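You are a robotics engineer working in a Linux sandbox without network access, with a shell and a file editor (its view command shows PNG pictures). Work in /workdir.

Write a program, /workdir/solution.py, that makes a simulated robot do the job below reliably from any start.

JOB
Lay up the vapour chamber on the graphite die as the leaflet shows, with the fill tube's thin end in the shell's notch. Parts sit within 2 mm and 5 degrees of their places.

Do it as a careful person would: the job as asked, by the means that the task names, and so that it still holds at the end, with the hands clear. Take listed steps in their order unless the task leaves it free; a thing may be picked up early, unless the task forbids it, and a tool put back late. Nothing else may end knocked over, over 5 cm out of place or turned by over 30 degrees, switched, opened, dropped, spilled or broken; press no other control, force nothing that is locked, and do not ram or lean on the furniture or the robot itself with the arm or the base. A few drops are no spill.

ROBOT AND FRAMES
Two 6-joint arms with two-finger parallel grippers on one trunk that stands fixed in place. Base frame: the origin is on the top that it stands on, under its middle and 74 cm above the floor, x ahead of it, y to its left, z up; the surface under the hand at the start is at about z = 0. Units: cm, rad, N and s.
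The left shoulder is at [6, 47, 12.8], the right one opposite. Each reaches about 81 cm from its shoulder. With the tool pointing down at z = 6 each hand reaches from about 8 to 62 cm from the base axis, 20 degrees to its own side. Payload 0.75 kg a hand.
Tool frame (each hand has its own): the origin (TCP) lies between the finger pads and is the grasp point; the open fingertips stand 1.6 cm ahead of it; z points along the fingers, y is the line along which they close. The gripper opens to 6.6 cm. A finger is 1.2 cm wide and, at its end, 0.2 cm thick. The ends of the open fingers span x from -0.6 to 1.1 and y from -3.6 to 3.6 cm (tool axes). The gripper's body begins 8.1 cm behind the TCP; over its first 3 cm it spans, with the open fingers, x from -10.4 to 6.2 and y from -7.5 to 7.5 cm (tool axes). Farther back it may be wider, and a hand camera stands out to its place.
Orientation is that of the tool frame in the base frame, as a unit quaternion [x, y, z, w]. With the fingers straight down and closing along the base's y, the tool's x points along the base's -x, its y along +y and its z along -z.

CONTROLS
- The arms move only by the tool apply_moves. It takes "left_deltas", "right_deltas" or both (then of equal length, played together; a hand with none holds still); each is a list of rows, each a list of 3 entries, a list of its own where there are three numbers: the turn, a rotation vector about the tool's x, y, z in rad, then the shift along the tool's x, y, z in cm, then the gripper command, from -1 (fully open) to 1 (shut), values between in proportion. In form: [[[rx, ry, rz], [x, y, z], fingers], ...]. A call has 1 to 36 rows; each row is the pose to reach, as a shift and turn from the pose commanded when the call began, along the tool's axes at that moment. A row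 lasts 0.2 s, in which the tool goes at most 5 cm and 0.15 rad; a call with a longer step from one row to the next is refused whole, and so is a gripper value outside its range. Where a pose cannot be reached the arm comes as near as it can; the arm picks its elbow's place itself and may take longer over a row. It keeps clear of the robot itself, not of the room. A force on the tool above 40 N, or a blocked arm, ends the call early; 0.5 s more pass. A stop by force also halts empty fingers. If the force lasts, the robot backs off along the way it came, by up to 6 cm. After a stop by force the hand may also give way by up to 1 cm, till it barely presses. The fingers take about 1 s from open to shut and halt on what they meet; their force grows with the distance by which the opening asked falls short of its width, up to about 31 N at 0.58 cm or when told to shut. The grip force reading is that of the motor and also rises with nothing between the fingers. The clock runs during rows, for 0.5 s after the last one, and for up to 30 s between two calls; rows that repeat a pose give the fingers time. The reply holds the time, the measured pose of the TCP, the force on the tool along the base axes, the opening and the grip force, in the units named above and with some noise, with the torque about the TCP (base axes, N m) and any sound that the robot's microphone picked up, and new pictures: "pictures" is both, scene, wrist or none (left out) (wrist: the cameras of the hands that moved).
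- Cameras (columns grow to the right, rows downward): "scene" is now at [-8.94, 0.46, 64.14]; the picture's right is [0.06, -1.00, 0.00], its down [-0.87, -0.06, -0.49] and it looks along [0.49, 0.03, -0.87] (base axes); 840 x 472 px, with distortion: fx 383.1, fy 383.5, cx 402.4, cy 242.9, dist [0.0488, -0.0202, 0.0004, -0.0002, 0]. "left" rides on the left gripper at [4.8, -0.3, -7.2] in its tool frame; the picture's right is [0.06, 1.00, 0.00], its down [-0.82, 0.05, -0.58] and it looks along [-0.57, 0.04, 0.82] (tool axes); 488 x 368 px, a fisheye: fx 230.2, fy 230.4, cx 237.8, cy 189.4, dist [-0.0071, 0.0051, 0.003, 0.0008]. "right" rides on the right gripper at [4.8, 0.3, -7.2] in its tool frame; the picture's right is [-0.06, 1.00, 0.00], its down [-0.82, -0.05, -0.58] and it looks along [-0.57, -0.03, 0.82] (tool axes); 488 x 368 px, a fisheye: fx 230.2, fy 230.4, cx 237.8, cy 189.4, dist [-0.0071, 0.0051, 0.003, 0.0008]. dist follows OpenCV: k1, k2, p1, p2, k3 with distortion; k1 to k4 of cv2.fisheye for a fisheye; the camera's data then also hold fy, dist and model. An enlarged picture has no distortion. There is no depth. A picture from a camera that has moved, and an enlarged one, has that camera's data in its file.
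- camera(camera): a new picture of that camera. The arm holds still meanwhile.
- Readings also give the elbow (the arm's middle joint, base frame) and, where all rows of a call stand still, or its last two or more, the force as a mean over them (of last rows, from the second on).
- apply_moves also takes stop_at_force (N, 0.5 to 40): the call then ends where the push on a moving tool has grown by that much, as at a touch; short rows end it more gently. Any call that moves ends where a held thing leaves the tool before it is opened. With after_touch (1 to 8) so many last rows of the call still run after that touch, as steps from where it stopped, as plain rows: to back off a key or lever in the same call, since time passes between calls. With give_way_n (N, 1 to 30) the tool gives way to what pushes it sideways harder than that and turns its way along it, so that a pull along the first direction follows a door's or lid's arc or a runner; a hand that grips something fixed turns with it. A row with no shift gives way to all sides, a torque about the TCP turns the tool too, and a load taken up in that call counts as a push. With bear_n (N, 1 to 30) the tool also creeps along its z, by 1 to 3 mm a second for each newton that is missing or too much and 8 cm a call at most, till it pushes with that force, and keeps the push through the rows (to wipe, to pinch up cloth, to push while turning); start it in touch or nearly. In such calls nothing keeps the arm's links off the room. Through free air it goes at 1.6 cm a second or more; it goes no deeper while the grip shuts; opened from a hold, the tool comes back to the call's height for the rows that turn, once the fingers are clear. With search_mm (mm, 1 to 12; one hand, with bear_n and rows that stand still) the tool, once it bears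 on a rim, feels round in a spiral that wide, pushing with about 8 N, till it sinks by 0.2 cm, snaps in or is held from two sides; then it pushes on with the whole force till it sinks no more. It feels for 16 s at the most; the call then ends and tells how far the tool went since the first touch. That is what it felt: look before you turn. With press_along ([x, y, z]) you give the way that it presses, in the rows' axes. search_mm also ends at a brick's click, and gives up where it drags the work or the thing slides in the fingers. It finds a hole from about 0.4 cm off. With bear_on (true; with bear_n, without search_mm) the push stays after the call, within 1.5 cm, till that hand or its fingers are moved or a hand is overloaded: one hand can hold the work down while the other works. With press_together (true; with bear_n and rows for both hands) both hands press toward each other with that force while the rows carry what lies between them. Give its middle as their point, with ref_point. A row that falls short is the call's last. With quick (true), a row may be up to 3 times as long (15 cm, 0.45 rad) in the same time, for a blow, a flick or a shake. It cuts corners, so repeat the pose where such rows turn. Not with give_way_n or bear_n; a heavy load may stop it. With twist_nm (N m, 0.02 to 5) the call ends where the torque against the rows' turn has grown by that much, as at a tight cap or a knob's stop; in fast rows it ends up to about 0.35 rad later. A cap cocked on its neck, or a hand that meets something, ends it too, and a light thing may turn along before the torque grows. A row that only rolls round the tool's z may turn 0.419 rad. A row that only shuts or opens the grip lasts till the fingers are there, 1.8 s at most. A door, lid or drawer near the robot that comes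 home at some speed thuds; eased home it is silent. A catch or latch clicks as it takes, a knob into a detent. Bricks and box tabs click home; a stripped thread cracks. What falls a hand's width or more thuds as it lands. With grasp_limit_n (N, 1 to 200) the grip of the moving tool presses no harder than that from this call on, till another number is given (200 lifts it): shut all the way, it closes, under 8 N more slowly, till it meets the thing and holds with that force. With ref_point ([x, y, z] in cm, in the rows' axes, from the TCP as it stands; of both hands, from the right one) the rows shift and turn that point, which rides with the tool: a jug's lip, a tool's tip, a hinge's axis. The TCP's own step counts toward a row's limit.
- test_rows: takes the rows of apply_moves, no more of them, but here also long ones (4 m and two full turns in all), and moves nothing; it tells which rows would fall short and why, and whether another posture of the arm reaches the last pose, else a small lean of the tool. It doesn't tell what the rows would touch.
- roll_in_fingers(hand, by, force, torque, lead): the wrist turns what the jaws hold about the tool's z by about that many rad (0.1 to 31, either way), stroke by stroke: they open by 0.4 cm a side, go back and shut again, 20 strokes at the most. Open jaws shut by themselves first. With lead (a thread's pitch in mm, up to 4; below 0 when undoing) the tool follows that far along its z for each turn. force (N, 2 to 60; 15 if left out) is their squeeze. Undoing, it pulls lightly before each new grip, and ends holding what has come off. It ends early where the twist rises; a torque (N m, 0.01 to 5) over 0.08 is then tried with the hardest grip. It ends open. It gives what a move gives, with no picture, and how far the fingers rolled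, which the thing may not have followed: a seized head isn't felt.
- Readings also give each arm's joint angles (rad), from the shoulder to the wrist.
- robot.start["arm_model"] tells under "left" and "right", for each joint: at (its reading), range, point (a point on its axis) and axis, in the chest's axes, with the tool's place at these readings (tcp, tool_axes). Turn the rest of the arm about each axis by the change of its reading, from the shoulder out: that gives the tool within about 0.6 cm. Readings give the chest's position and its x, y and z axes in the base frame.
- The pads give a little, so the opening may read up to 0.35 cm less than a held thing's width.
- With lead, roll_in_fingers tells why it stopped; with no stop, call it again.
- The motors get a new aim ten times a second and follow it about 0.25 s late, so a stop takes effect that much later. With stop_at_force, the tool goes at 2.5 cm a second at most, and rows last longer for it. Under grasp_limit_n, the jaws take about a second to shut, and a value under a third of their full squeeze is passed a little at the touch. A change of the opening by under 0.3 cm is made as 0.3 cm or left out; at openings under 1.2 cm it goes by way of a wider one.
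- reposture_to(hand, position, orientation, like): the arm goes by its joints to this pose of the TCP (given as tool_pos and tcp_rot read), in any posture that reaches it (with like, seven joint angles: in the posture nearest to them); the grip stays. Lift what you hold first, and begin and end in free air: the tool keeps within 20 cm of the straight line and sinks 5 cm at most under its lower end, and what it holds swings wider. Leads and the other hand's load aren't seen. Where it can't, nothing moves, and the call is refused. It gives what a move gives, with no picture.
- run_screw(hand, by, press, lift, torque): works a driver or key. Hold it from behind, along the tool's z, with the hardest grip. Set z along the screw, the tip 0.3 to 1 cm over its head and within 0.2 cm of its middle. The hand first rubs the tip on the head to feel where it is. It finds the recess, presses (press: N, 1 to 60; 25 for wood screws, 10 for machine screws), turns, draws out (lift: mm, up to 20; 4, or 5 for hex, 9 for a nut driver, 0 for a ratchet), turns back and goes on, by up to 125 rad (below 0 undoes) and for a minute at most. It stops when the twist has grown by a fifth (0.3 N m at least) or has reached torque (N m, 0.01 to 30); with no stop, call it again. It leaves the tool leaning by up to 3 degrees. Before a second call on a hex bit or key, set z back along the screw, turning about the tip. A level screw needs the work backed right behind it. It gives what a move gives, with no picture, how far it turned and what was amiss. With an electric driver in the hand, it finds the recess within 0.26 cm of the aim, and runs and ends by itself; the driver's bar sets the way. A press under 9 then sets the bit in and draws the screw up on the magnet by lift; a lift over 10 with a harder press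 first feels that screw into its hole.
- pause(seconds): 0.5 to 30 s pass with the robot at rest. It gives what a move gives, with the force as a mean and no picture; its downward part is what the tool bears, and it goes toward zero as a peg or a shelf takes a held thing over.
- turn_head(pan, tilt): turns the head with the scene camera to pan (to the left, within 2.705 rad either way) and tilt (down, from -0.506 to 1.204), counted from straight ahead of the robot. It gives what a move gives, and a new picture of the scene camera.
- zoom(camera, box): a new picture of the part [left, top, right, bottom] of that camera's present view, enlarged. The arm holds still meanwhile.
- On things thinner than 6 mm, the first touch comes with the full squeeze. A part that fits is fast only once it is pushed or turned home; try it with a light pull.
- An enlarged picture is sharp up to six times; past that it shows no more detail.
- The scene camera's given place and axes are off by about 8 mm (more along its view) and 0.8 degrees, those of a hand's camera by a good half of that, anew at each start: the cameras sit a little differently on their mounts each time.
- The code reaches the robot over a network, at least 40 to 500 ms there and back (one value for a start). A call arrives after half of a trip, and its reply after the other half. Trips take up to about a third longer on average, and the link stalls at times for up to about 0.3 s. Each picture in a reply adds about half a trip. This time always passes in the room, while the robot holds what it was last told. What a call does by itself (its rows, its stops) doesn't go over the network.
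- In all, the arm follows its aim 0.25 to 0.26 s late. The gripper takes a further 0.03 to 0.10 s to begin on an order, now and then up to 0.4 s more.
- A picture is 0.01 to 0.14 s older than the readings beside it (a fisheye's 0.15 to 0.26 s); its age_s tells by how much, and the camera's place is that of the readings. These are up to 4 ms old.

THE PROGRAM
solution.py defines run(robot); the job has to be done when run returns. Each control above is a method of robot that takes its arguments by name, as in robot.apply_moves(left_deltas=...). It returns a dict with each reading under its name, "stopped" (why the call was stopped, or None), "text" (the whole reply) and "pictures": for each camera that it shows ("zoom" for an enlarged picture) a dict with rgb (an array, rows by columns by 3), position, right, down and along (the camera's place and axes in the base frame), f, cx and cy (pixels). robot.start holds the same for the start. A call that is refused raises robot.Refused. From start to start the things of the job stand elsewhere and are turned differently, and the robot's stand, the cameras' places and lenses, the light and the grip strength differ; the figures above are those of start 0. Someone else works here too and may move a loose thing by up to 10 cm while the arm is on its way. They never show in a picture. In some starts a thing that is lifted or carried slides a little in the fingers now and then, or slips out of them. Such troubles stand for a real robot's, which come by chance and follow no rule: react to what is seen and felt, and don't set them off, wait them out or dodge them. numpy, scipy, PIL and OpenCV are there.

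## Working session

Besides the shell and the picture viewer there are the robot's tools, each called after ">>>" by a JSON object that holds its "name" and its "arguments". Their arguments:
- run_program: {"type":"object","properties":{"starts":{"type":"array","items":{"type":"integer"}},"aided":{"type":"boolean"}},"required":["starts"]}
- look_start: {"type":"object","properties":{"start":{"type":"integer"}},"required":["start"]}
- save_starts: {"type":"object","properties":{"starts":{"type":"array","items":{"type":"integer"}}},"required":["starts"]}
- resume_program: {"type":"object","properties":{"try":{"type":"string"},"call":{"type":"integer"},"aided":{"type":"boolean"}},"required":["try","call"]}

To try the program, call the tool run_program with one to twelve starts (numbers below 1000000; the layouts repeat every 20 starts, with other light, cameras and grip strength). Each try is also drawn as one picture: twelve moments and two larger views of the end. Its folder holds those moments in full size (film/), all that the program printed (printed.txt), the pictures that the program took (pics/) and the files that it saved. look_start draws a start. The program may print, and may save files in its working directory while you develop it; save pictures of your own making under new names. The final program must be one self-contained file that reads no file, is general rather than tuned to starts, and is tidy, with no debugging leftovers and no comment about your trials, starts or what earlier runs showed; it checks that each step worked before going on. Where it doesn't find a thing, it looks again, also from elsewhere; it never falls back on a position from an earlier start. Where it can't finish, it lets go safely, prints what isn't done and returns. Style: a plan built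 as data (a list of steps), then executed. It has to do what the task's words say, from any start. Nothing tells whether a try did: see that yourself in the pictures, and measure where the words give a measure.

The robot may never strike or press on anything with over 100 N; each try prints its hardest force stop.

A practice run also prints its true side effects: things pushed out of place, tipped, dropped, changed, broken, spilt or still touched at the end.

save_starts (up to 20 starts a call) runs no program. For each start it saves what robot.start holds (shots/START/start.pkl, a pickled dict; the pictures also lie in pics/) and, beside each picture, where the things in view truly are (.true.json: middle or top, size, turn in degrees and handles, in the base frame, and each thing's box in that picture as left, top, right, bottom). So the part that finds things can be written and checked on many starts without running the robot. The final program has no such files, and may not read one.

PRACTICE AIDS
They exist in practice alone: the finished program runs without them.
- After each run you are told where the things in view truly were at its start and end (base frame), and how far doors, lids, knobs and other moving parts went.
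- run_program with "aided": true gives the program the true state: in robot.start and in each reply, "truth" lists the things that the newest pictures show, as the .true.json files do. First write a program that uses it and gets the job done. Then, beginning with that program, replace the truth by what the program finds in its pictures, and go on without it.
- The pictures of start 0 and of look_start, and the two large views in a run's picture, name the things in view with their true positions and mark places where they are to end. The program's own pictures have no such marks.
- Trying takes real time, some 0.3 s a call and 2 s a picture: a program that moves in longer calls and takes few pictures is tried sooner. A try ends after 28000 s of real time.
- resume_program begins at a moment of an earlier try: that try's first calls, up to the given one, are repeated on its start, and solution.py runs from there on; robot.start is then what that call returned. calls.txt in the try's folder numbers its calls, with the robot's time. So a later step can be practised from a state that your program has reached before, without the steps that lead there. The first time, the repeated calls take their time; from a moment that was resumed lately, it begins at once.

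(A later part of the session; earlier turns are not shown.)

```bash
cd /workdir/dev; cat p0_*.py p1_*.py p2_*.py p3_*.py
```

```text
"""Lays up the vapour chamber on the graphite die, in the order of the leaflet.

Every part is located by fitting its edges in the camera pictures. The hand camera measures
where the hand truly is and how the part lies in the fingers; the arm is corrected until the
part stands over its place, and the result is checked before the next step. Units: cm, rad, N.
"""
from contextlib import suppress
from dataclasses import dataclass
from functools import partial
from itertools import product
from operator import itemgetter

import cv2
import numpy as np
from scipy.linalg import block_diag
from scipy.spatial import ConvexHull, KDTree
from scipy.spatial.transform import Rotation

UP = np.array([0.0, 0.0, 1.0])
BY_SCORE = itemgetter(0)


# ---------------------------------------------------------------- geometry

def turn(vector):
    return Rotation.from_rotvec(vector).as_matrix()


def turn_of(matrix):
    return Rotation.from_matrix(matrix).as_rotvec()


def pose(position=(0, 0, 0), rotation=None):
    result = np.eye(4)
    result[:3, 3] = position
    if rotation is not None:
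        result[:3, :3] = rotation
    return result


def flat(x, y, z, yaw):
    return pose((x, y, z), turn(UP * yaw))


def inverse(frame):
    return pose(-frame[:3, :3].T @ frame[:3, 3], frame[:3, :3].T)


def apply(frame, points):
    return np.asarray(points, float) @ frame[:3, :3].T + frame[:3, 3]


def nudge(frame, step):
    """The frame shifted by step[:3] and turned about its origin by step[3:], in outer axes."""
    return pose(frame[:3, 3] + step[:3], turn(step[3:]) @ frame[:3, :3])


def gap(frame, other):
    """The step that nudges other onto frame."""
    return np.r_[frame[:3, 3] - other[:3, 3], turn_of(frame[:3, :3] @ other[:3, :3].T)]


def lifted(frame, height):
    return pose(frame[:3, 3] + UP * height, frame[:3, :3])


def yaw_of(frame):
    return np.arctan2(frame[1, 0], frame[0, 0])


def tilt_of(frame):
    return np.arccos(np.clip(frame[2, 2], -1, 1))


def wrap(angle, period=2 * np.pi):
    return (angle + period / 2) % period - period / 2


def norm(vector, axis=None):
    return np.linalg.norm(vector, axis=axis)


def unit(vectors):
    return vectors / (np.linalg.norm(vectors, axis=-1, keepdims=True) + 1e-12)


def spread(shift, rise, tilt, yaw):
    """The covariance of a pose's step, from standard deviations."""
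    return np.diag(np.square([shift, shift, rise, tilt, tilt, yaw]))


def spread_along(shift):
    """The covariance of a pose that is in doubt along one line only, by this shift."""
    return np.pad(np.outer(shift, shift), (0, 3))


# ---------------------------------------------------------------- shapes

class Shape:
    """A rigid thing: points on its edges, round flanks, and convex solids that hide edges."""

    PITCH = 0.06

    def __init__(self, halo=-0.012):
        self.points, self.tangents = np.zeros((0, 3)), np.zeros((0, 3))
        self.flanks, self.solids = [], []
        self.halo = halo

    def add(self, points, tangents):
        self.points = np.vstack([self.points, points])
        self.tangents = np.vstack([self.tangents, np.broadcast_to(tangents, points.shape)])

    @classmethod
    def along(cls, start, end):
        count = max(2, int(norm(end - start) / cls.PITCH + 0.37))
        return start + np.outer((np.arange(count) + 0.5) / count, end - start)

    def path(self, *corners):
        corners = np.array(corners, float)
        for start, end in zip(corners, corners[1:]):
            self.add(self.along(start, end), unit(end - start))

    def rectangle(self, xs, ys, z):
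        self.path(*[(xs[i], ys[j], z) for i, j in ((0, 0), (1, 0), (1, 1), (0, 1), (0, 0))])

    @staticmethod
    def spokes(axis, count):
        first = unit(np.cross(axis, [1.0, 0.0, 0.0]))
        angles = np.arange(count) * 2 * np.pi / count
        return np.outer(np.cos(angles), first) + np.outer(np.sin(angles), np.cross(axis, first))

    def circle(self, centre, radius, axis=UP):
        spokes = self.spokes(axis, max(16, int(2 * np.pi * radius / self.PITCH)))
        self.add(np.asarray(centre) + radius * spokes, np.cross(axis, spokes))

    def solid(self, corners, bores=()):
        """A convex solid; bores are upright holes (x, y, radius) through it."""
        corners = np.array(corners, float)
        planes = np.unique(ConvexHull(corners).equations.round(6), axis=0)
        self.solids.append((planes, bores, corners))

    def box(self, xs, ys, zs, bores=(), foot=True, edges=True):
        self.solid([(x, y, z) for x in xs for y in ys for z in zs], bores)
        if edges:
            for z in zs[0 if foot else 1:]:
                self.rectangle(xs, ys, z)
            for x in xs:
                for y in ys:
                    self.path((x, y, zs[0]), (x, y, zs[1]))

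    def lathe(self, origin, profile, rims, axis=UP, bores=()):
        """A convex turned solid from (height, radius) pairs; rims tells which show an edge."""
        axis = np.asarray(axis, float)
        rings = [(np.asarray(origin) + axis * height, radius) for height, radius in profile]
        self.solid(np.vstack([c + r * self.spokes(axis, 12) for c, r in rings]), bores)
        self.flanks += list(zip(rings, rings[1:]))
        for index in rims:
            self.circle(*rings[index], axis)

    def edges(self, eye):
        """Edge points and tangents, with the outlines of the round flanks as seen from eye."""
        points, tangents = [self.points], [self.tangents]
        for (start, r0), (end, r1) in self.flanks:
            axis, length = unit(end - start), norm(end - start)
            height = (eye - start) @ axis
            toward = eye - start - axis * height
            cosine = (r0 + (r1 - r0) * height / length) / (norm(toward) + 1e-9)
            if abs(cosine) < 0.9:
                for sine in np.array([-1, 1]) * np.sqrt(1 - cosine ** 2):
                    spoke = cosine * unit(toward) + sine * np.cross(axis, unit(toward))
                    a, b = start + r0 * spoke, end + r1 * spoke
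                    points.append(self.along(a, b))
                    tangents.append(np.broadcast_to(unit(b - a), points[-1].shape))
        return np.vstack(points), np.vstack(tangents)

    def hides(self, points, eye, margin):
        """Which points are hidden from eye by the solids, grown by margin."""
        hidden = np.zeros(len(points), bool)
        rays = eye - points
        for planes, bores, _ in self.solids:
            slope = rays @ planes[:, :3].T
            slope[np.abs(slope) < 1e-9] = 1e-9
            cut = (margin - planes[:, 3] - points @ planes[:, :3].T) / slope
            enter = np.where(slope < 0, cut, 0).max(axis=1).clip(0)
            leave = np.where(slope > 0, cut, 1).min(axis=1).clip(None, 1)
            hit = enter < leave
            for x, y, radius in bores:
                ends = [points[:, :2] + rays[:, :2] * t[:, None] - (x, y) for t in (enter, leave)]
                hit &= np.maximum(norm(ends[0], 1), norm(ends[1], 1)) > radius - margin
            hidden |= hit
        return hidden

    def distances(self, points):
        """How near each point comes to the solids; below zero if it lies inside."""
        return np.min([(points @ planes[:, :3].T + planes[:, 3]).max(axis=1)
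                       for planes, _, _ in self.solids], axis=0)

    def corners(self):
        return np.vstack([corners for _, _, corners in self.solids])


# ---------------------------------------------------------------- the things of the job
# Frames: x along the length, z up from the underside. The die's origin lies on the bench between
# its pins, with the forks toward -y; the tube lies along y, about its axis, thin end toward +y.

PIN_X, POST_X, NOTCH_X = 5.4, 2.8, 2.6
DIE_TOP, BED_TOP, PIN_TOP, FORK_TOP = 1.75, 3.4, 6.84, 4.32
FLOOR, RIM, POST_TOP = 0.2, 0.8, 1.05
WICK_H, RING_H, SHEET_H, BLOCK_H, PEG_TOP, WEIGHT_H = 0.2, 0.4, 0.25, 1.6, 3.0, 2.6
TUBE_R, TUBE_Y, TUBE_Z = 0.4, -5.01, 3.92
RACK_TOP = 1.8
SIDES = (-1, 1)
POSTS = [k * POST_X for k in (-1, 0, 1)]
PIN_HOLES = [(k * PIN_X, 0.3) for k in SIDES]


def die_shape():
    shape = Shape()
    shape.box((-8.48, 8.48), (-9.18, 4.18), (0, DIE_TOP))
    shape.box((-6.2, 6.2), (-1.88, 1.88), (DIE_TOP, BED_TOP))
    for k in SIDES:
        shape.lathe((k * PIN_X, 0, 0), [(BED_TOP, 0.255), (PIN_TOP - 0.25, 0.255), (PIN_TOP, 0.1)],
                    rims=[0, 2])
        shape.box((k * 8.13, k * 10.5), (-3.48, -1.52), (DIE_TOP, 2.17), foot=False)
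        shape.box((k * 8.5, k * 10.5), (-3.48, -1.52), (0, DIE_TOP), edges=False)
        bolt = 0.565 * Shape.spokes(UP, 6) + (k * 9.6, -2.5, 2.61)
        shape.path(*bolt, bolt[0])
        shape.solid([*bolt, *(bolt - 0.44 * UP)])
    saddle = TUBE_Z - TUBE_R
    prong = [(0.44, saddle), (0.44, 4.03), (0.69, FORK_TOP), (1.0, FORK_TOP), (1.0, saddle)]
    for ys in ((-3.9, -3.3), (-7.5, -6.9)):
        shape.box((NOTCH_X - 1, NOTCH_X + 1), ys, (DIE_TOP, saddle), edges=False)
        for k in SIDES:
            shape.solid([(NOTCH_X + k * x, y, z) for y in ys for x, z in prong])
            shape.rectangle((NOTCH_X + k * 0.69, NOTCH_X + k), ys, FORK_TOP)
            for y in ys:
                shape.path((NOTCH_X + k, y, DIE_TOP), (NOTCH_X + k, y, FORK_TOP))
    shape.box((NOTCH_X - 1, NOTCH_X + 1), (-8.59, -8.0), (DIE_TOP, 4.08), foot=False)
    return shape


def shell_shape():
    shape = Shape()
    length, width, cavity = (-6.2, 6.2), (-2.6, 2.6), ((-4.6, 4.6), (-2.2, 2.2))
    shape.box(cavity[0], width, (0, FLOOR), edges=False)
    for k in SIDES:
        shape.box((k * 4.6, k * 6.2), width, (0, RIM), [(k * PIN_X, 0, 0.4)], edges=False)
        shape.box(cavity[0], (k * 2.2, k * 2.6), (0, RIM), edges=False)
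        shape.circle((k * PIN_X, 0, RIM), 0.395)
        shape.circle((k * PIN_X, 0, RIM - 0.1), 0.29)
        x = NOTCH_X + k * 0.325
        for end, y in ((6.2, 2.6), (4.6, 2.2)):
            shape.path((NOTCH_X, -y, FLOOR), (x, -y, FLOOR), (x, -y, RIM), (k * end, -y, RIM),
                       (k * end, y, RIM), (0, y, RIM))
        shape.path((x, -2.2, RIM), (x, -2.6, RIM))
        for y in width:
            shape.path((k * 6.2, y, 0), (k * 6.2, y, RIM))
    shape.rectangle(length, width, 0)
    shape.rectangle(*cavity, FLOOR)
    for x in POSTS:
        shape.lathe((x, 0, 0), [(FLOOR, 0.25), (POST_TOP - 0.18, 0.25), (POST_TOP, 0.13)],
                    rims=[0, 2])
    return shape


def plate_shape(length, width, height, holes, chamfer=0.0):
    shape = Shape()
    shape.box((-length / 2, length / 2), (-width / 2, width / 2), (0, height),
              [(x, 0, radius + chamfer) for x, radius in holes])
    for x, radius in holes:
        shape.circle((x, 0, height), radius + chamfer)
        shape.circle((x, 0, height - chamfer if chamfer else 0), radius)
    return shape


def ribbed_board_shape():
    shape = plate_shape(14.38, 24.96, 0.72, [])
    for x, y in product((-3.82, 3.82), (-8.52, 0, 8.52)):
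        shape.box((x - 0.4, x + 0.4), (y - 1.55, y + 1.55), (0, RACK_TOP), edges=False)
    return shape


def pegged_board_shape():
    shape = plate_shape(14, 9.96, 0.68, [])
    for x in (-4.53, 0, 4.53):
        shape.solid(0.5 * np.vstack([Shape.spokes(UP, 8)] * 2) + (x, -2.62, 0)
                    + np.repeat([0, RACK_TOP], 8)[:, None] * UP)
    for y in (0.15, 4.0):
        shape.box((-3.2, -1.4), (y - 0.28, y + 0.28), (0.68, RACK_TOP), foot=False)
    return shape


def block_shape():
    shape = plate_shape(12.8, 4.6, BLOCK_H, PIN_HOLES, 0.1)
    shape.lathe((0, 0, 0), [(BLOCK_H, 0.4), (PEG_TOP - 0.3, 0.4), (PEG_TOP, 0.2)], rims=[0, 2])
    return shape


def ring_shape(radius, height, bore, chamfer):
    shape = Shape()
    shape.lathe((0, 0, 0), [(0, radius), (height, radius)], [0, 1], bores=[(0, 0, bore + chamfer)])
    shape.circle((0, 0, height), bore + chamfer)
    shape.circle((0, 0, height - chamfer), bore)
    return shape


def tube_shape():
    shape = Shape()
    shape.lathe((0, 0, 0), [(-2.85, TUBE_R), (1.85, TUBE_R), (2.15, 0.243)], [0], axis=(0, 1, 0))
    shape.lathe((0, 0, 0), [(2.15, 0.243), (2.85, 0.243)], [1], axis=(0, 1, 0))
    return shape


def finger_corner(opening, side, front, outer, up):
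    """A point on a finger's edge, in the tool's axes about the middle between the fingertips."""
    x = 0.5 + 0.193 * up if front else -0.5 - 0.368 * up
    y = opening / 2 - 0.008 + (0.167 + 0.463 * up if outer else 0.107 * up)
    return x, side * y, -up


def finger_points(opening, heights):
    return np.array([finger_corner(opening, side, front, outer, up)
                     for side in SIDES for front in (0, 1) for outer in (0, 1) for up in heights])


def jaws_shape(opening):
    shape = Shape(halo=0.06)
    for side in SIDES:
        corner = partial(finger_corner, opening, side)
        shape.solid([corner(f, o, up) for f in (0, 1) for o in (0, 1) for up in (0, 5)])
        shape.path(corner(1, 1, 3), corner(1, 1, 0), corner(1, 0, 0), corner(0, 0, 0),
                   corner(0, 0, 3))
        shape.path(corner(1, 0, 0), corner(1, 0, 3))
        shape.solid([(x, side * (opening / 2 + y), z) for x in (-3.2, 2.6) for y in (0.4, 2.7)
                     for z in (-5, -9.7)])
    return shape


@dataclass
class Kind:
    """How a sort of thing looks, and how it is held."""
    shape: Shape
    colour: str
    size: tuple                 # its footprint
    top: float                  # the height of its upper face
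    period: float = np.pi       # its symmetry about z; 0 if it is round
    rest: float = 0.0           # the height at which it lies ready
    grip: tuple = (0, 0, 0)     # where the fingertips take it
    squeeze: float = 0.0
    mass: float = 0.0
    middle: tuple = (0, 0, 0)   # the middle of its footprint
    mark_x: float = 0.0         # where along its length it shows which way round it lies

    @property
    def width(self):
        return min(self.size)


KINDS = {
    "die": Kind(die_shape(), "dark", (17, 13.4), DIE_TOP, 2 * np.pi, middle=(0, -2.5, 0)),
    "ribbed board": Kind(ribbed_board_shape(), "plain", (14.4, 25), 0.72),
    "pegged board": Kind(pegged_board_shape(), "plain", (14, 10), 0.68, 2 * np.pi),
    "shell": Kind(shell_shape(), "copper", (12.4, 5.2), RIM, 2 * np.pi, RACK_TOP,
                  grip=(0, 0, 0.05), squeeze=25, mass=0.3, mark_x=NOTCH_X),
    "sheet": Kind(plate_shape(12.4, 5.2, SHEET_H, [(x, 0.345) for x in POSTS] + PIN_HOLES),
                  "copper", (12.4, 5.2), SHEET_H, np.pi, RACK_TOP,
                  grip=(0, 0, -0.14), squeeze=15, mass=0.14),
    "wick": Kind(plate_shape(8.9, 4.0, WICK_H, [(x, 0.335) for x in POSTS]),
                 "copper", (8.9, 4.0), WICK_H, np.pi, RACK_TOP,
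                 grip=(0, 0, -0.12), squeeze=10, mass=0.03),
    "block": Kind(block_shape(), "dark", (12.8, 4.6), BLOCK_H,
                  grip=(0, 0, 0.6), squeeze=25, mass=0.17),
    "weight": Kind(ring_shape(2.5, WEIGHT_H, 0.455, 0.15), "metal", (5, 5), WEIGHT_H, 0,
                   grip=(0, 0, 1.2), squeeze=30, mass=0.39),
    "ring": Kind(ring_shape(0.798, RING_H, 0.3, 0.08), "copper", (1.6, 1.6), RING_H, 0, RACK_TOP,
                 grip=(0, 0, -0.12), squeeze=10),
    "tube": Kind(tube_shape(), "copper", (0.8, 5.7), 0, 2 * np.pi, RACK_TOP + TUBE_R,
                 grip=(0, -0.35, -0.45), squeeze=12),
}


# ---------------------------------------------------------------- edge fitting

SEEN = 0.3      # the share of a thing's edges that a picture has to bear out


class Body:
    """Something with a pose in the world: a part, a fixture, a finger or a camera."""

    def __init__(self, name, shape=None, frame=None):
        self.name, self.shape, self.frame = name, shape, frame

    @property
    def position(self):
        return self.frame[:3, 3]


class View:
    """One picture, with the lens that took it and the body of its camera."""

    WAYS = 8

    def __init__(self, picture, camera):
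        self.camera, self.rgb = camera, picture["rgb"]
        self.height, self.width = self.rgb.shape[:2]
        self.focal = np.array([picture["f"], picture.get("fy", picture["f"])])
        self.centre = np.array([picture["cx"], picture["cy"]])
        self.fisheye = picture.get("model") == "fisheye"
        self.dist = picture.get("dist")
        self.tone = cv2.GaussianBlur(np.sqrt(self.rgb.astype(np.float32) + 8), (0, 0), 0.7)
        self.levels = {}

    @staticmethod
    def stated_frame(picture):
        axes = np.array([picture["right"], picture["down"], picture["along"]]).T
        return pose(picture["position"], Rotation.from_matrix(axes).as_matrix())

    def lens(self, local):
        """Pixels of points given in the camera's axes."""
        side, depth = local[..., :2], local[..., 2:]
        if self.fisheye:
            radius = norm(side, -1)[..., None] + 1e-9
            angle = np.arctan2(radius, depth)
            plane = side * angle * np.polyval([*self.dist[::-1], 1], angle ** 2) / radius
        else:
            plane = side / np.maximum(depth, 1e-3)
            if self.dist is not None:
                k1, k2, p1, p2, k3 = self.dist
                square = (plane ** 2).sum(axis=-1, keepdims=True).clip(0, 3)
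                skew = 2 * (plane @ [p2, p1])[..., None] * plane + square * [p2, p1]
                plane = plane * np.polyval([k3, k2, k1, 1], square) + skew
        return plane * self.focal + self.centre

    def pixels(self, points):
        return self.lens(apply(inverse(self.camera.frame), points))

    def inside(self, pixels, border=4):
        within = ((pixels > border) & (pixels < (self.width - border, self.height - border)))
        lit = norm((pixels - self.centre) / self.focal, -1) < (1.05 if self.fisheye else 9)
        return within.all(axis=-1) & lit

    def sample(self, pixels, image=None):
        pixels = pixels.astype(np.float32)
        return cv2.remap(self.tone if image is None else image, pixels[..., 0], pixels[..., 1],
                         cv2.INTER_LINEAR, borderMode=cv2.BORDER_REPLICATE)

    def edge_maps(self, blur):
        """For each direction of an edge's normal, how near an edge of that direction is."""
        if 0 not in self.levels:
            self.levels[0] = directed_edges(self.tone, self.WAYS)
        if blur not in self.levels:
            widened = [cv2.dilate(edges, disc(blur)) for edges in self.levels[0]]
            self.levels[blur] = np.array([cv2.GaussianBlur(m, (0, 0), blur / 2) for m in widened])
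        return self.levels[blur]


def disc(width):
    return cv2.getStructuringElement(cv2.MORPH_ELLIPSE, (int(width) | 1,) * 2)


def directed_edges(tone, ways):
    gx, gy = (cv2.Sobel(tone, cv2.CV_32F, *order, scale=1 / 8) for order in ((1, 0), (0, 1)))
    xx, xy, yy = (cv2.blur(p.mean(axis=2), (3, 3)) for p in (gx * gx, gx * gy, gy * gy))
    power = np.hypot(xx - yy, 2 * xy)
    strength = np.sqrt(power)
    strength = (strength / (strength + 0.25)) ** 2
    doubled = np.arctan2(2 * xy, xx - yy)
    return np.array([strength * np.cos(doubled - 2 * np.pi * k / ways).clip(0) ** 2
                     for k in range(ways)], np.float32)


class Trace:
    """The edges of one body that one view should show."""

    SPACING = 3.0

    def __init__(self, view, body, others):
        self.view, self.body = view, body
        eye = view.camera.position
        points, tangents = body.shape.edges(apply(inverse(body.frame), eye))
        self.points, self.tangents = points, tangents
        pixels, _, stretch = self.project()
        count = np.floor(np.cumsum(stretch * Shape.PITCH / self.SPACING))
        keep = np.flatnonzero((np.diff(count, prepend=-1) > 0) & view.inside(pixels))
        for other in [body] + [o for o in others if o is not body]:
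            back = inverse(other.frame)
            seen = ~other.shape.hides(apply(back @ body.frame, points[keep]), apply(back, eye),
                                      -0.012 if other is body else other.shape.halo)
            keep = keep[seen]
        self.points, self.tangents = points[keep], tangents[keep]
        self.targets = self.weights = self.misses = None

    def project(self):
        """Pixels, their edge normals, and the pixels per centimetre along the edge."""
        frame = inverse(self.view.camera.frame) @ self.body.frame
        pixels = self.view.lens(apply(frame, self.points))
        ahead = (self.view.lens(apply(frame, self.points + 1e-3 * self.tangents)) - pixels) / 1e-3
        return pixels, unit(ahead)[:, ::-1] * [1, -1], norm(ahead, 1)

    def slopes(self, normals):
        """How each point moves along its normal with a step of the body or of the camera."""
        points = apply(self.body.frame, self.points)
        pixels = self.view.pixels(points)
        shift = np.stack([((self.view.pixels(points + 1e-4 * e) - pixels) * normals).sum(axis=1)
                          for e in np.eye(3)], axis=1) / 1e-4
        camera = self.view.camera
        return {self.body: np.c_[shift, np.cross(points - self.body.position, shift)],
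                camera: -np.c_[shift, np.cross(points - camera.position, shift)]}

    def match(self, reach):
        """Finds the picture's edge nearest to each point, within reach pixels."""
        pixels, normals, _ = self.project()
        offsets = np.arange(-np.ceil(reach) - 2, np.ceil(reach) + 2.1, 0.5)
        lines = pixels[:, None] + offsets[:, None] * normals[:, None]
        sideways = normals[:, None, ::-1] * [1, -1]
        strips = [self.view.sample(lines + k * sideways) for k in (-1.2, 0, 1.2)]
        strip = sum(strips) / 3
        across = np.sqrt(((strip[:, 3:] - strip[:, :-3]) ** 2).mean(axis=2)) / 1.5
        askew = np.sqrt(((strips[2] - strips[0]) ** 2).mean(axis=2))[:, 2:-2] / 2.4
        before, peak, after = across[:, :-2], across[:, 1:-1], across[:, 2:]
        where = (offsets[2:-3] + 0.25
                 + 0.25 * (before - after) / np.minimum(before - 2 * peak + after, -1e-6))
        clear = (peak >= before) & (peak > after) & (askew[:, :-1] < 0.8 * peak)
        trust = np.where(clear, (peak / (peak + 0.12)) ** 2 * (peak > 0.06), 0)
        best = (trust * np.exp(-(where / reach) ** 2)).argmax(axis=1)
        rows = np.arange(len(best))
        self.misses = np.where(trust[rows, best] > 0, where[rows, best], 99).clip(-99, 99)
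        self.weights = trust[rows, best] * (np.abs(self.misses) < reach + 1)
        self.targets = pixels + self.misses[:, None] * normals
        # An edge of the picture belongs to the nearest of the model's parallel edges only.
        near = KDTree(pixels).query(self.targets, k=min(5, len(pixels)))[1]
        apart = self.targets[:, None] - pixels[near]
        rival = np.abs((apart * normals[near]).sum(axis=2))
        abreast = norm(apart, 2) ** 2 - rival ** 2 < self.SPACING ** 2 / 2
        parallel = np.abs((normals[:, None] * normals[near]).sum(axis=2)) > 0.9
        self.weights[(abreast & parallel & (rival < np.abs(self.misses)[:, None] - 0.4)).any(1)] = 0

    def support(self, within=1.2):
        """For each point, how surely it lies on an edge of the picture."""
        return self.weights * np.exp(-(self.misses / within) ** 2 / 2)


def traces_of(views, bodies, others):
    traces = [Trace(view, body, others) for view in views for body in bodies]
    return [trace for trace in traces if len(trace.points) > 2]


def refine(traces, priors, reaches=(3, 2, 1.5, 1.5)):
    """Moves the bodies in priors, {body: (frame, covariance)}, until the traces lie on edges.

    Returns the covariance of their steps, in the order of priors.
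    """
    slots = {body: slice(6 * i, 6 * i + 6) for i, body in enumerate(priors)}
    stiffness = block_diag(*[np.linalg.inv(doubt) for _, doubt in priors.values()])
    for reach in reaches:
        for trace in traces:
            trace.match(reach)
        for _ in range(3):
            matrix = stiffness.copy()
            pull = stiffness @ np.concatenate([gap(frame, body.frame)
                                               for body, (frame, _) in priors.items()])
            for trace in traces:
                pixels, normals, _ = trace.project()
                trace.misses = ((trace.targets - pixels) * normals).sum(axis=1)
                weights = trace.weights / (1 + (trace.misses / (0.35 * reach)) ** 2) ** 2
                slopes = np.zeros((len(pixels), len(pull)))
                for body, block in trace.slopes(normals).items():
                    if body in slots:
                        slopes[:, slots[body]] = block
                matrix += (slopes.T * weights) @ slopes
                pull += slopes.T @ (weights * trace.misses)
            step = np.linalg.solve(matrix, pull)
            for body, slot in slots.items():
                body.frame = nudge(body.frame, step[slot])
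    return np.linalg.inv(matrix)


def search(traces, body, doubt, count=500):
    """Moves body (a thing or a camera) to the best edge match that its covariance allows."""
    if not traces:
        return
    firmness = np.linalg.inv(doubt)
    random = np.random.default_rng(0)
    total = sum(len(trace.points) for trace in traces)
    stride = max(1, total // 250)
    stiffness, jobs = np.zeros((6, 6)), []
    for trace in traces:
        _, normals, _ = trace.project()
        slopes = trace.slopes(normals)[body]
        stiffness += slopes.T @ slopes / total
        ways = np.round(np.arctan2(normals[:, 1], normals[:, 0]) / np.pi * View.WAYS)
        jobs.append((trace.view, apply(trace.body.frame, trace.points[::stride]),
                     ways[::stride].astype(int) % View.WAYS))

    def scores(steps, blur):
        turns, result = turn(steps[:, 3:]), 0
        for view, points, ways in jobs:
            if view.camera is body:
                moved = (points - body.position - steps[:, None, :3]) @ turns
            else:
                moved = (points - body.position) @ turns.transpose(0, 2, 1) + steps[:, None, :3]
            u, v = view.pixels(moved + body.position).round().astype(int).transpose(2, 0, 1)
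            maps = view.edge_maps(blur)
            result += maps[ways, v.clip(0, view.height - 1), u.clip(0, view.width - 1)].sum(axis=1)
        return result * stride / total - 0.003 * ((steps @ firmness) * steps).sum(axis=1)

    scatter = np.sqrt(np.trace(stiffness @ doubt))
    steps = random.normal(size=(3 * count, 6)) @ np.linalg.cholesky(doubt).T
    steps[0] = 0
    for blur in [b for b in (24, 12, 6) if b < scatter] + [3, 1.5]:
        jitter = np.linalg.cholesky(np.linalg.inv(stiffness * (2 / blur) ** 2 + 6 * firmness))
        for _ in range(3):
            best = steps[np.argsort(-scores(steps, blur))[:count // 20]]
            offspring = np.repeat(best, 19, axis=0)
            steps = np.vstack([best, offspring + random.normal(size=offspring.shape) @ jitter.T])
    body.frame = nudge(body.frame, steps[scores(steps, 1.5).argmax()])


def agreement(traces):
    """The share of the traced edges that the pictures bear out."""
    count = sum(len(trace.points) for trace in traces)
    return sum(trace.support().sum() for trace in traces) / count if count else 0.0


def matched(view, bodies, others):
    traces = traces_of([view], bodies, others)
    for trace in traces:
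        trace.match(2)
    return traces


def evidence(view, body, others, credit=0.0):
    """How much better the picture is explained with the body than without; below zero if worse.

    Edges of the picture that other things explain do not count for the body, and hiding their
    absent edges earns it no more than credit.
    """
    others = [other for other in others if other is not body]
    own, size = matched(view, [body], others), len(Trace(view, body, []).points)
    if not own or size < 20:
        return -1.0
    before, after = matched(view, others, others), matched(view, others, others + [body])
    claimed = np.vstack([(-99, -99)] + [trace.targets[trace.support() > SEEN] for trace in after])
    apart = own[0].targets - claimed[KDTree(claimed).query(own[0].targets)[1]]
    fresh = (norm(apart, 1) > 5) | (np.abs((apart * own[0].project()[1]).sum(axis=1)) > 1)
    merits = [sum((trace.support() - SEEN).sum() for trace in both) for both in (after, before)]
    gained = (own[0].support() - SEEN)[fresh].sum()
    return gained / size + min(credit, (merits[0] - merits[1]) / size)


def fit(views, body, others, doubt, reaches=(3, 2, 1.5, 1.5)):
    """Fits one thing to the pictures, starting from its present pose; returns the agreement."""
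    start = body.frame
    search(traces_of(views, [body], others), body, doubt)
    refine(traces_of(views, [body], others), {body: (start, doubt)}, reaches[:2])
    traces = traces_of(views, [body], others)
    refine(traces, {body: (start, doubt)}, reaches[2:])
    return agreement(traces)
```

```bash
cd /workdir/dev; cat p4_*.py p5_*.py p6_*.py
```

```text
# ---------------------------------------------------------------- finding things

BENCH_AREA = ((-12, 68), (-58, 58))


def colour_maps(rgb, bench):
    """How much each pixel looks like each material, given the colour of the blue bench."""
    light = np.log(rgb.astype(np.float32) + 12) - np.log(bench + 12).astype(np.float32)
    warmth, brightness = light[..., 0] - light[..., 2], light[..., 1]

    def ramp(value, low, high):
        return ((value - low) / (high - low)).clip(0, 1)

    copper, plain = ramp(warmth, 0.65, 0.95), ramp(warmth, 0.12, 0.32)
    dark = ramp(brightness, -0.25, -0.55) * plain * (1 - copper)
    return {"copper": copper, "plain": plain, "dark": dark, "metal": plain * (1 - copper)}


def grid(area, cell, height=0.0):
    """Level points over an area, ((x, x), (y, y)), in rows along x."""
    return np.stack(np.meshgrid(*[np.arange(*span, cell) for span in area], [height]), -1)[:, :, 0]


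def bench_colour(view):
    """The median colour of the bench in front of the robot."""
    pixels = view.pixels(grid(((0, 45), (-35, 35)), 1))
    colours = view.sample(pixels, view.rgb).reshape(-1, 3).astype(float)
    blueness = (colours[:, 2] + 12) / (colours[:, 0] + 12)
    return np.median(colours[blueness >= np.median(blueness)], axis=0)


def outline(kind, count=40):
    """Points round a thing's footprint, their outward normals, and the side each lies on."""
    half, rows = np.array(kind.size) / 2, []
    if not kind.period:
        normals = Shape.spokes(UP, count)[:, :2]
        return half * normals, normals, np.arange(count) * 4 // count
    for axis in (0, 1):
        number = max(2, round(count / 2 * half[1 - axis] / half.sum()))
        for side in SIDES:
            for share in np.linspace(-1, 1, number) * (1 - 1 / number):
                rows.append((np.roll([side * half[axis], share * half[1 - axis]], axis),
                             np.roll([side, 0], axis), 2 * axis + (side > 0)))
    return [np.array(column) for column in zip(*rows)]


def candidates(view, kind, height, bench, area, cell, most=5):
    """Likely level poses of a thing at this height, best first, from a top view of the area."""
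    spots = grid(area, cell, height + kind.top)
    pixels = view.pixels(spots)
    seen = view.inside(pixels, 1).astype(np.float32)
    colour = colour_maps(view.sample(pixels, view.rgb), bench)[kind.colour] * seen
    slack = np.ones((1 + 2 * round(0.015 * max(kind.size) / cell),) * 2)
    edges = [cv2.blur(cv2.dilate(m * seen, slack), (3, 3))
             for m in directed_edges(view.sample(pixels), View.WAYS)]
    rim = int((norm(kind.size) / 2 + 1) / cell) + 2
    colour, *edges = (np.pad(m, rim) for m in [cv2.blur(colour, (3, 3)), *edges])
    points, normals, sides = outline(kind)
    depth = min(0.6, kind.width / 4)

    def shifted(image, offset):
        u, v = np.round(offset / cell).astype(int) + rim
        return image[v:v + seen.shape[0], u:u + seen.shape[1]]

    best, best_yaw = np.zeros(seen.shape, np.float32), np.zeros(seen.shape)
    turns = int(np.clip(6 * max(kind.size), 45, 90)) if kind.period else 1
    for yaw in np.arange(turns) * np.pi / turns:
        spin = turn(UP * yaw)[:2, :2].T
        sums = np.zeros((4, *seen.shape), np.float32)
        for point, normal, side in zip(points @ spin, normals @ spin, sides):
            way = round(np.arctan2(normal[1], normal[0]) / np.pi * View.WAYS) % View.WAYS
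            contrast = shifted(colour, point - depth * normal) - shifted(colour, point + normal / 2)
            sums[side] += shifted(edges[way], point) + 0.5 * contrast
        means = sums / np.bincount(sides).astype(np.float32)[:, None, None]
        score = means.clip(0.1).prod(axis=0) ** 0.25
        best_yaw[score > best] = yaw
        best = np.maximum(best, score)
    found = []
    for _ in range(most):
        v, u = np.unravel_index(best.argmax(), best.shape)
        found.append((float(best[v, u]), flat(*spots[v, u, :2], height, best_yaw[v, u])))
        cv2.circle(best, (int(u), int(v)), int(max(1.5, kind.width / 2) / cell), 0, -1)
    return found


class Ground:
    """The bench from above as first seen, and where foreign things such as the leaflet stand."""

    CELL = 0.4

    def __init__(self, view, colour, things):
        self.eye, self.corner = view.camera.position, np.array(BENCH_AREA)[:, 0]
        self.pixels = view.pixels(grid(BENCH_AREA, self.CELL))
        self.tone = view.sample(self.pixels)
        plain = colour_maps(view.sample(self.pixels, view.rgb), colour)["plain"]
        foreign = np.uint8(plain > 0.8)
        for corners in (thing.extent() for thing in things):
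            behind = self.eye + (corners - self.eye) * self.eye[2] / (self.eye[2] - corners[:, 2:])
            cv2.fillConvexPoly(foreign, cv2.convexHull(self.cells(behind)), 0)
        foreign = cv2.morphologyEx(foreign, cv2.MORPH_OPEN, disc(7 / self.CELL))
        self.foreign = cv2.morphologyEx(foreign, cv2.MORPH_CLOSE, disc(14 / self.CELL))

    def cells(self, points):
        cells = ((np.asarray(points)[:, :2] - self.corner) / self.CELL).round()
        return cells.clip(0, np.array(self.pixels.shape[1::-1]) - 1).astype(np.int32)

    def clutter(self, points):
        """The share of these points that lie over something foreign."""
        u, v = self.cells(points).T
        return self.foreign[v, u].mean()

    def changes(self, view):
        """The areas that look different in this later view."""
        differs = np.uint8(norm(view.sample(self.pixels) - self.tone, -1) > 2.2)
        differs[cv2.dilate(self.foreign, disc(3)) > 0] = 0
        differs = cv2.dilate(cv2.morphologyEx(differs, cv2.MORPH_OPEN, np.ones((1, 2))), disc(9))
        return [self.corner[:, None] + self.CELL * np.array([[u, u + wide], [v, v + high]])
                for u, v, wide, high, _ in cv2.connectedComponentsWithStats(differs)[2][1:]]

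    def raised(self, area, height):
        """The area at this height that hides this area of the bench."""
        return area + (self.eye[:2, None] - area) * height / self.eye[2]


# ---------------------------------------------------------------- the arms

JOINTS = [0, 1, 3, 4, 5, 6]
FULL_OPENING = 6.6
TRAVEL_HEIGHT = 12.0


def tool_down(yaw):
    """The tool's axes with the fingers straight down and its x, the camera's side, toward yaw."""
    return turn(UP * yaw) @ np.diag([1.0, -1.0, -1.0])


class Arm:
    """An arm's kinematics, and a Kalman filter for where its camera truly is.

    The filter's state holds six numbers each for the errors of the base, the joints' zeros, their
    sag, their sag under a load, the camera's mount, and a local rest that fades with travel.
    """

    REST = np.array([0.15, 0.15, 0.15, 0.008, 0.008, 0.008])
    PLAY = np.array([0.03, 0.03, 0.03, 0.002, 0.002, 0.002])
    UNTRIED = np.diag(np.r_[1.2, 1.2, 0.3, 0.004, 0.004, 0.015, [0.025] * 6, [0.02] * 6,
                            [0.03] * 6, [0.3] * 3, [0.008] * 3, REST] ** 2)

    def __init__(self, start, side):
        model = start["arm_model"][side]
        chest = pose(start["chest position"], np.array(start["chest axes"]).T)
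        self.zero, self.limits = np.array(model["at"])[JOINTS], np.array(model["range"])[JOINTS]
        self.pivots = apply(chest, np.array(model["point"])[JOINTS])
        self.axes = unit(np.array(model["axis"])[JOINTS]) @ chest[:3, :3].T
        axes = Rotation.from_matrix(np.array(model["tool_axes"]).T).as_matrix()
        self.tool_at_zero = chest @ pose(model["tcp"], axes)
        self.mount = inverse(self.tool_at_zero) @ View.stated_frame(start["pictures"][side])
        self.errors, self.doubt = np.zeros(36), self.UNTRIED
        self.seen_at, self.load = self.zero, 0.0

    def chain(self, joints):
        """The tool's pose as the motors read it, and its Jacobian."""
        frame, axes, pivots = np.eye(4), [], []
        for axis, pivot, spin in zip(self.axes, self.pivots,
                                     turn(self.axes * (joints - self.zero)[:, None])):
            axes.append(frame[:3, :3] @ axis)
            pivots.append(apply(frame, pivot))
            frame = frame @ pose(pivot - spin @ pivot, spin)
        frame = frame @ self.tool_at_zero
        return frame, np.vstack([np.cross(axes, frame[:3, 3] - pivots).T, np.transpose(axes)])

    def tool(self, joints):
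        return self.chain(joints)[0]

    def camera(self, joints, errors=None):
        """The camera's true pose at these joint readings."""
        base, zeros, sag, loaded, mount, rest = (self.errors if errors is None
                                                 else errors).reshape(6, 6)
        levers = self.chain(joints)[1][2] / 40
        tool = self.tool(joints + zeros + levers * (sag + loaded * self.load))
        return nudge(nudge(np.eye(4), base) @ tool @ nudge(self.mount, mount), rest)

    def solve(self, frame, joints, forward=None):
        """The joints near these that bring forward (default: the tool) to frame, or None."""
        for _ in range(40):
            tool, jacobian = self.chain(joints)
            now = forward(joints) if forward else tool
            jacobian[:3] += np.cross(jacobian[3:].T, now[:3, 3] - tool[:3, 3]).T
            miss = gap(frame, now)
            if norm(miss * [1, 1, 1, 20, 20, 20]) < 0.002:
                return joints
            step = np.linalg.lstsq(jacobian, miss, rcond=None)[0]
            joints = joints + step / max(1, np.abs(step).max() / 0.4)
        return None

    def posture(self, frame):
        """Rough joint angles, elbow up, for a tool that points downward at frame."""
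        offset = frame[:3, 3] - self.pivots[0]
        joints = np.array([np.arctan2(offset[1], offset[0]) * self.axes[0, 2], 0, 1.4, 0, 1.7, 0])
        tool, jacobian = self.chain(joints)
        joints[5] = wrap(yaw_of(frame) - yaw_of(tool)) * np.sign(jacobian[5, 5])
        return joints

    def allows(self, joints, margin=0.05):
        return joints is not None and bool(
            ((joints > self.limits[:, 0] + margin) & (joints < self.limits[:, 1] - margin)).all())

    def sensitivity(self, joints):
        now = self.camera(joints)
        return np.array([gap(self.camera(joints, self.errors + 1e-5 * e), now)
                         for e in np.eye(36)]).T / 1e-5

    def expect(self, joints):
        """The camera's expected pose and its covariance, after the travel since the last look."""
        kept = np.r_[np.ones(30), [np.exp(-norm(joints - self.seen_at) / 0.5)] * 6]
        self.errors, self.doubt = self.errors * kept, self.doubt * np.outer(kept, kept)
        self.doubt[30:, 30:] += np.diag(self.REST ** 2 * (1 - kept[30:] ** 2) + self.PLAY ** 2)
        self.seen_at = joints
        slopes = self.sensitivity(joints)
        return self.camera(joints), slopes @ self.doubt @ slopes.T

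    def learn(self, joints, frame, doubt):
        """Takes in the camera's pose and covariance, as fitted with the expectation as prior."""
        for _ in range(3):
            slopes = self.sensitivity(joints)
            expected = slopes @ self.doubt @ slopes.T
            gain = self.doubt @ slopes.T @ np.linalg.inv(expected)
            self.errors = self.errors + gain @ gap(frame, self.camera(joints))
        self.doubt = self.doubt - gain @ (expected - doubt) @ gain.T


class Interrupted(Exception):
    """A move ended early, or a check failed; the step has to be begun anew."""


class Hand:
    """Moves one arm. Poses are those of the middle between the fingertips, in the world."""

    FRICTION = np.array([0.006, 0.010, 0.010, 0.004, 0.004, 0.007])
    LIFTING = np.array([0, 1, 1, 0, 0, 0])
    # A stroke turns every joint, and always this way, so that friction holds each back alike.
    WAY = np.array([-1, 1, 1, 1, -1, -1])
    SWAY = np.array([0.010, 0, 0, -0.019, 0, 0.022])

    def __init__(self, robot, side):
        self.robot, self.side, self.arm = robot, side, Arm(robot.start, side)
        self.lens = View(robot.start["pictures"][side], Body(side))
        self.camera, self.jaws = self.lens.camera, Body("jaws")
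        self.to_tips = inverse(self.arm.mount) @ pose((0.3, 0, 1.6))
        self.held = self.hold = None
        self.fingers, self.parked, self.calibrated = -1.0, False, False
        self.droop = np.zeros(6)
        self.read(robot.start)
        self.aim = self.joints

    def read(self, reply):
        """Takes in a reply; the tool's pose sharpens the coarsely rounded joint readings."""
        side = self.side
        joints = np.array(reply[side + "_joint angles"])[JOINTS]
        tool, jacobian = self.arm.chain(joints)
        stated = pose(reply[side + "_tool_pos"],
                      Rotation.from_quat(reply[side + "_tcp_rot"]).as_matrix())
        weights = np.array([0.06, 0.06, 0.06, 1, 1, 1])
        self.joints = joints + np.linalg.lstsq(
            np.vstack([jacobian * weights[:, None], np.eye(6)]),
            np.r_[gap(stated, tool) * weights, np.zeros(6)], rcond=None)[0]
        self.opening, self.push = reply[side + "_gripper_width"], reply[side + "_wrist_force"][2]
        self.jaws.shape = jaws_shape(self.opening)
        self.put_camera(self.arm.camera(self.joints))

    def put_camera(self, frame):
        self.camera.frame, self.jaws.frame = frame, frame @ self.to_tips
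        if self.held:
            self.held.frame = self.jaws.frame @ self.hold

    def tips(self, joints):
        return self.arm.camera(joints) @ self.to_tips

    def solve(self, frame, joints=None):
        """The joint angles that bring the fingertips to frame, or None if there are none."""
        joints = self.arm.solve(frame, self.arm.posture(frame) if joints is None else joints,
                                self.tips)
        return joints if self.arm.allows(joints) else None

    def reach(self, frame, joints=None):
        joints = self.solve(frame, joints)
        if joints is None:
            raise Interrupted(f"the {self.side} arm cannot reach there")
        return joints

    def rows(self, path):
        steps = [inverse(self.arm.tool(self.aim)) @ self.arm.tool(joints) for joints in path]
        return {self.side + "_deltas": [[turn_of(step[:3, :3]).round(7).tolist(),
                                         step[:3, 3].round(6).tolist(), self.fingers]
                                        for step in steps]}

    def play(self, aims, **options):
        """Commands these joint angles in turn, one row each, or more where the step is long."""
        self.parked, path = False, []
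        for start, end in zip([self.aim] + aims, aims):
            step = gap(self.arm.tool(end), self.arm.tool(start))
            count = int(max(norm(step[:3]) / 4.5, norm(step[3:]) / 0.135)) + 1
            path += list(np.linspace(start, end, count + 1)[1:])
        for first in range(0, len(path), 36):
            part = path[first:first + 36]
            reply = self.robot.apply_moves(**self.rows(part), **options)
            self.read(reply)
            self.aim = self.joints if reply["stopped"] else part[-1]
            if reply["stopped"]:
                raise Interrupted(reply["stopped"])

    def line(self, start, end, pace=3.0):
        """Joint angles along a straight line of the tool, at most pace cm apart."""
        a, b = self.arm.tool(start)[:3, 3], self.arm.tool(end)[:3, 3]
        spin = sum(norm(gap(self.arm.tool(start + (end - start) * (k + 1) / 4),
                            self.arm.tool(start + (end - start) * k / 4))[3:]) for k in range(4))
        count = int(max(norm(b - a) / pace, spin / 0.11)) + 1
        path = []
        for share in np.arange(1, count + 1) / count:
            joints = start + (end - start) * share
            frame = pose(a + (b - a) * share, self.arm.tool(joints)[:3, :3])
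            solved = self.arm.solve(frame, joints)
            path.append(joints if solved is None else solved)
        return path

    def order(self, joints, way):
        """The aim that brings the soft joints to these angles, when they turn this way."""
        sag = np.array([0, 0.0004, 0.0003, 0, 0, 0]) * -self.arm.chain(joints)[1][2]
        return joints - sag - self.droop * self.LIFTING + self.FRICTION * way

    def go(self, *stops, pace=3.0):
        """Moves along straight lines through these joint angles."""
        path = [self.joints]
        for joints in stops:
            path += self.line(path[-1], joints, pace)
        ways = (np.diff(path, axis=0) / 0.004).clip(-1, 1)
        self.play([self.order(joints, way) for joints, way in zip(path[1:], ways)])

    def shift(self, height, pace=0.75):
        self.go(self.reach(lifted(self.jaws.frame, height), self.joints), pace=pace)

    def wiggle(self, offset, radius=0.2):
        """Presses toward this offset while circling, which eases a part onto its pins."""
        circle = radius * Shape.spokes(UP, 8)
        self.go(*[self.reach(pose(offset + spoke) @ self.jaws.frame, self.joints)
                  for spoke in (*circle, *circle, 0)])

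    def rise(self, height):
        """Lifts the fingertips straight up to this height, or as far as the arm reaches."""
        for _ in range(2):
            missing = height - self.jaws.position[2]
            while missing > 0.5 and self.solve(lifted(self.jaws.frame, missing + 1),
                                               self.joints) is None:
                missing -= 1
            if missing > 0.5:
                self.shift(missing, pace=1.2)

    def stroke(self, frame, gain):
        """Arrives at frame from above, briskly and always alike, and learns the joints' droop."""
        joints = self.reach(frame, self.joints)
        start = self.order(self.reach(lifted(frame, 1.0), joints) + self.SWAY, -self.WAY)
        end = self.order(joints, self.WAY) - self.droop * (1 - self.LIFTING)
        self.play(self.line(self.aim, start, 2.0)
                  + [end + (start - end) * share for share in (1, 0.6, 0.25, 0)])
        self.droop = self.droop + gain * (self.joints - joints).clip(-0.015, 0.015)

    def set_fingers(self, opening):
        """Sets the opening that the next rows ask for."""
        self.fingers = float(np.clip(1 - 2 * opening / FULL_OPENING, -1, 1))

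    def grip(self, opening, **options):
        """Opens or shuts the fingers, with the arm's aim eased first so that it does not creep."""
        self.play([self.order(self.joints, 0)])
        self.set_fingers(opening)
        self.play([self.aim] * 2, **options)

    def has(self, kind):
        """Whether the fingers stand as far apart as such a part is wide."""
        return kind.width - 0.45 < self.opening < kind.width + 0.15

    def repose(self, joints):
        """Goes to these joint angles by an absolute order, so that the aim is known exactly."""
        tool = self.arm.tool(joints)
        self.read(self.robot.reposture_to(
            hand=self.side, position=tool[:3, 3].tolist(), like=np.insert(joints, 2, 0).tolist(),
            orientation=Rotation.from_matrix(tool[:3, :3]).as_quat().tolist()))
        self.aim = joints

    def park(self):
        """Takes the hand aside, in front of its shoulder and out of the scene camera's view."""
        if not self.parked:
            frame = pose(self.arm.pivots[1] + (20, 0, 14), tool_down(np.pi))
            joints = self.arm.solve(frame, self.arm.posture(frame))
            self.rise(TRAVEL_HEIGHT)
            self.go(joints)
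            self.repose(joints)
            self.parked = True
```

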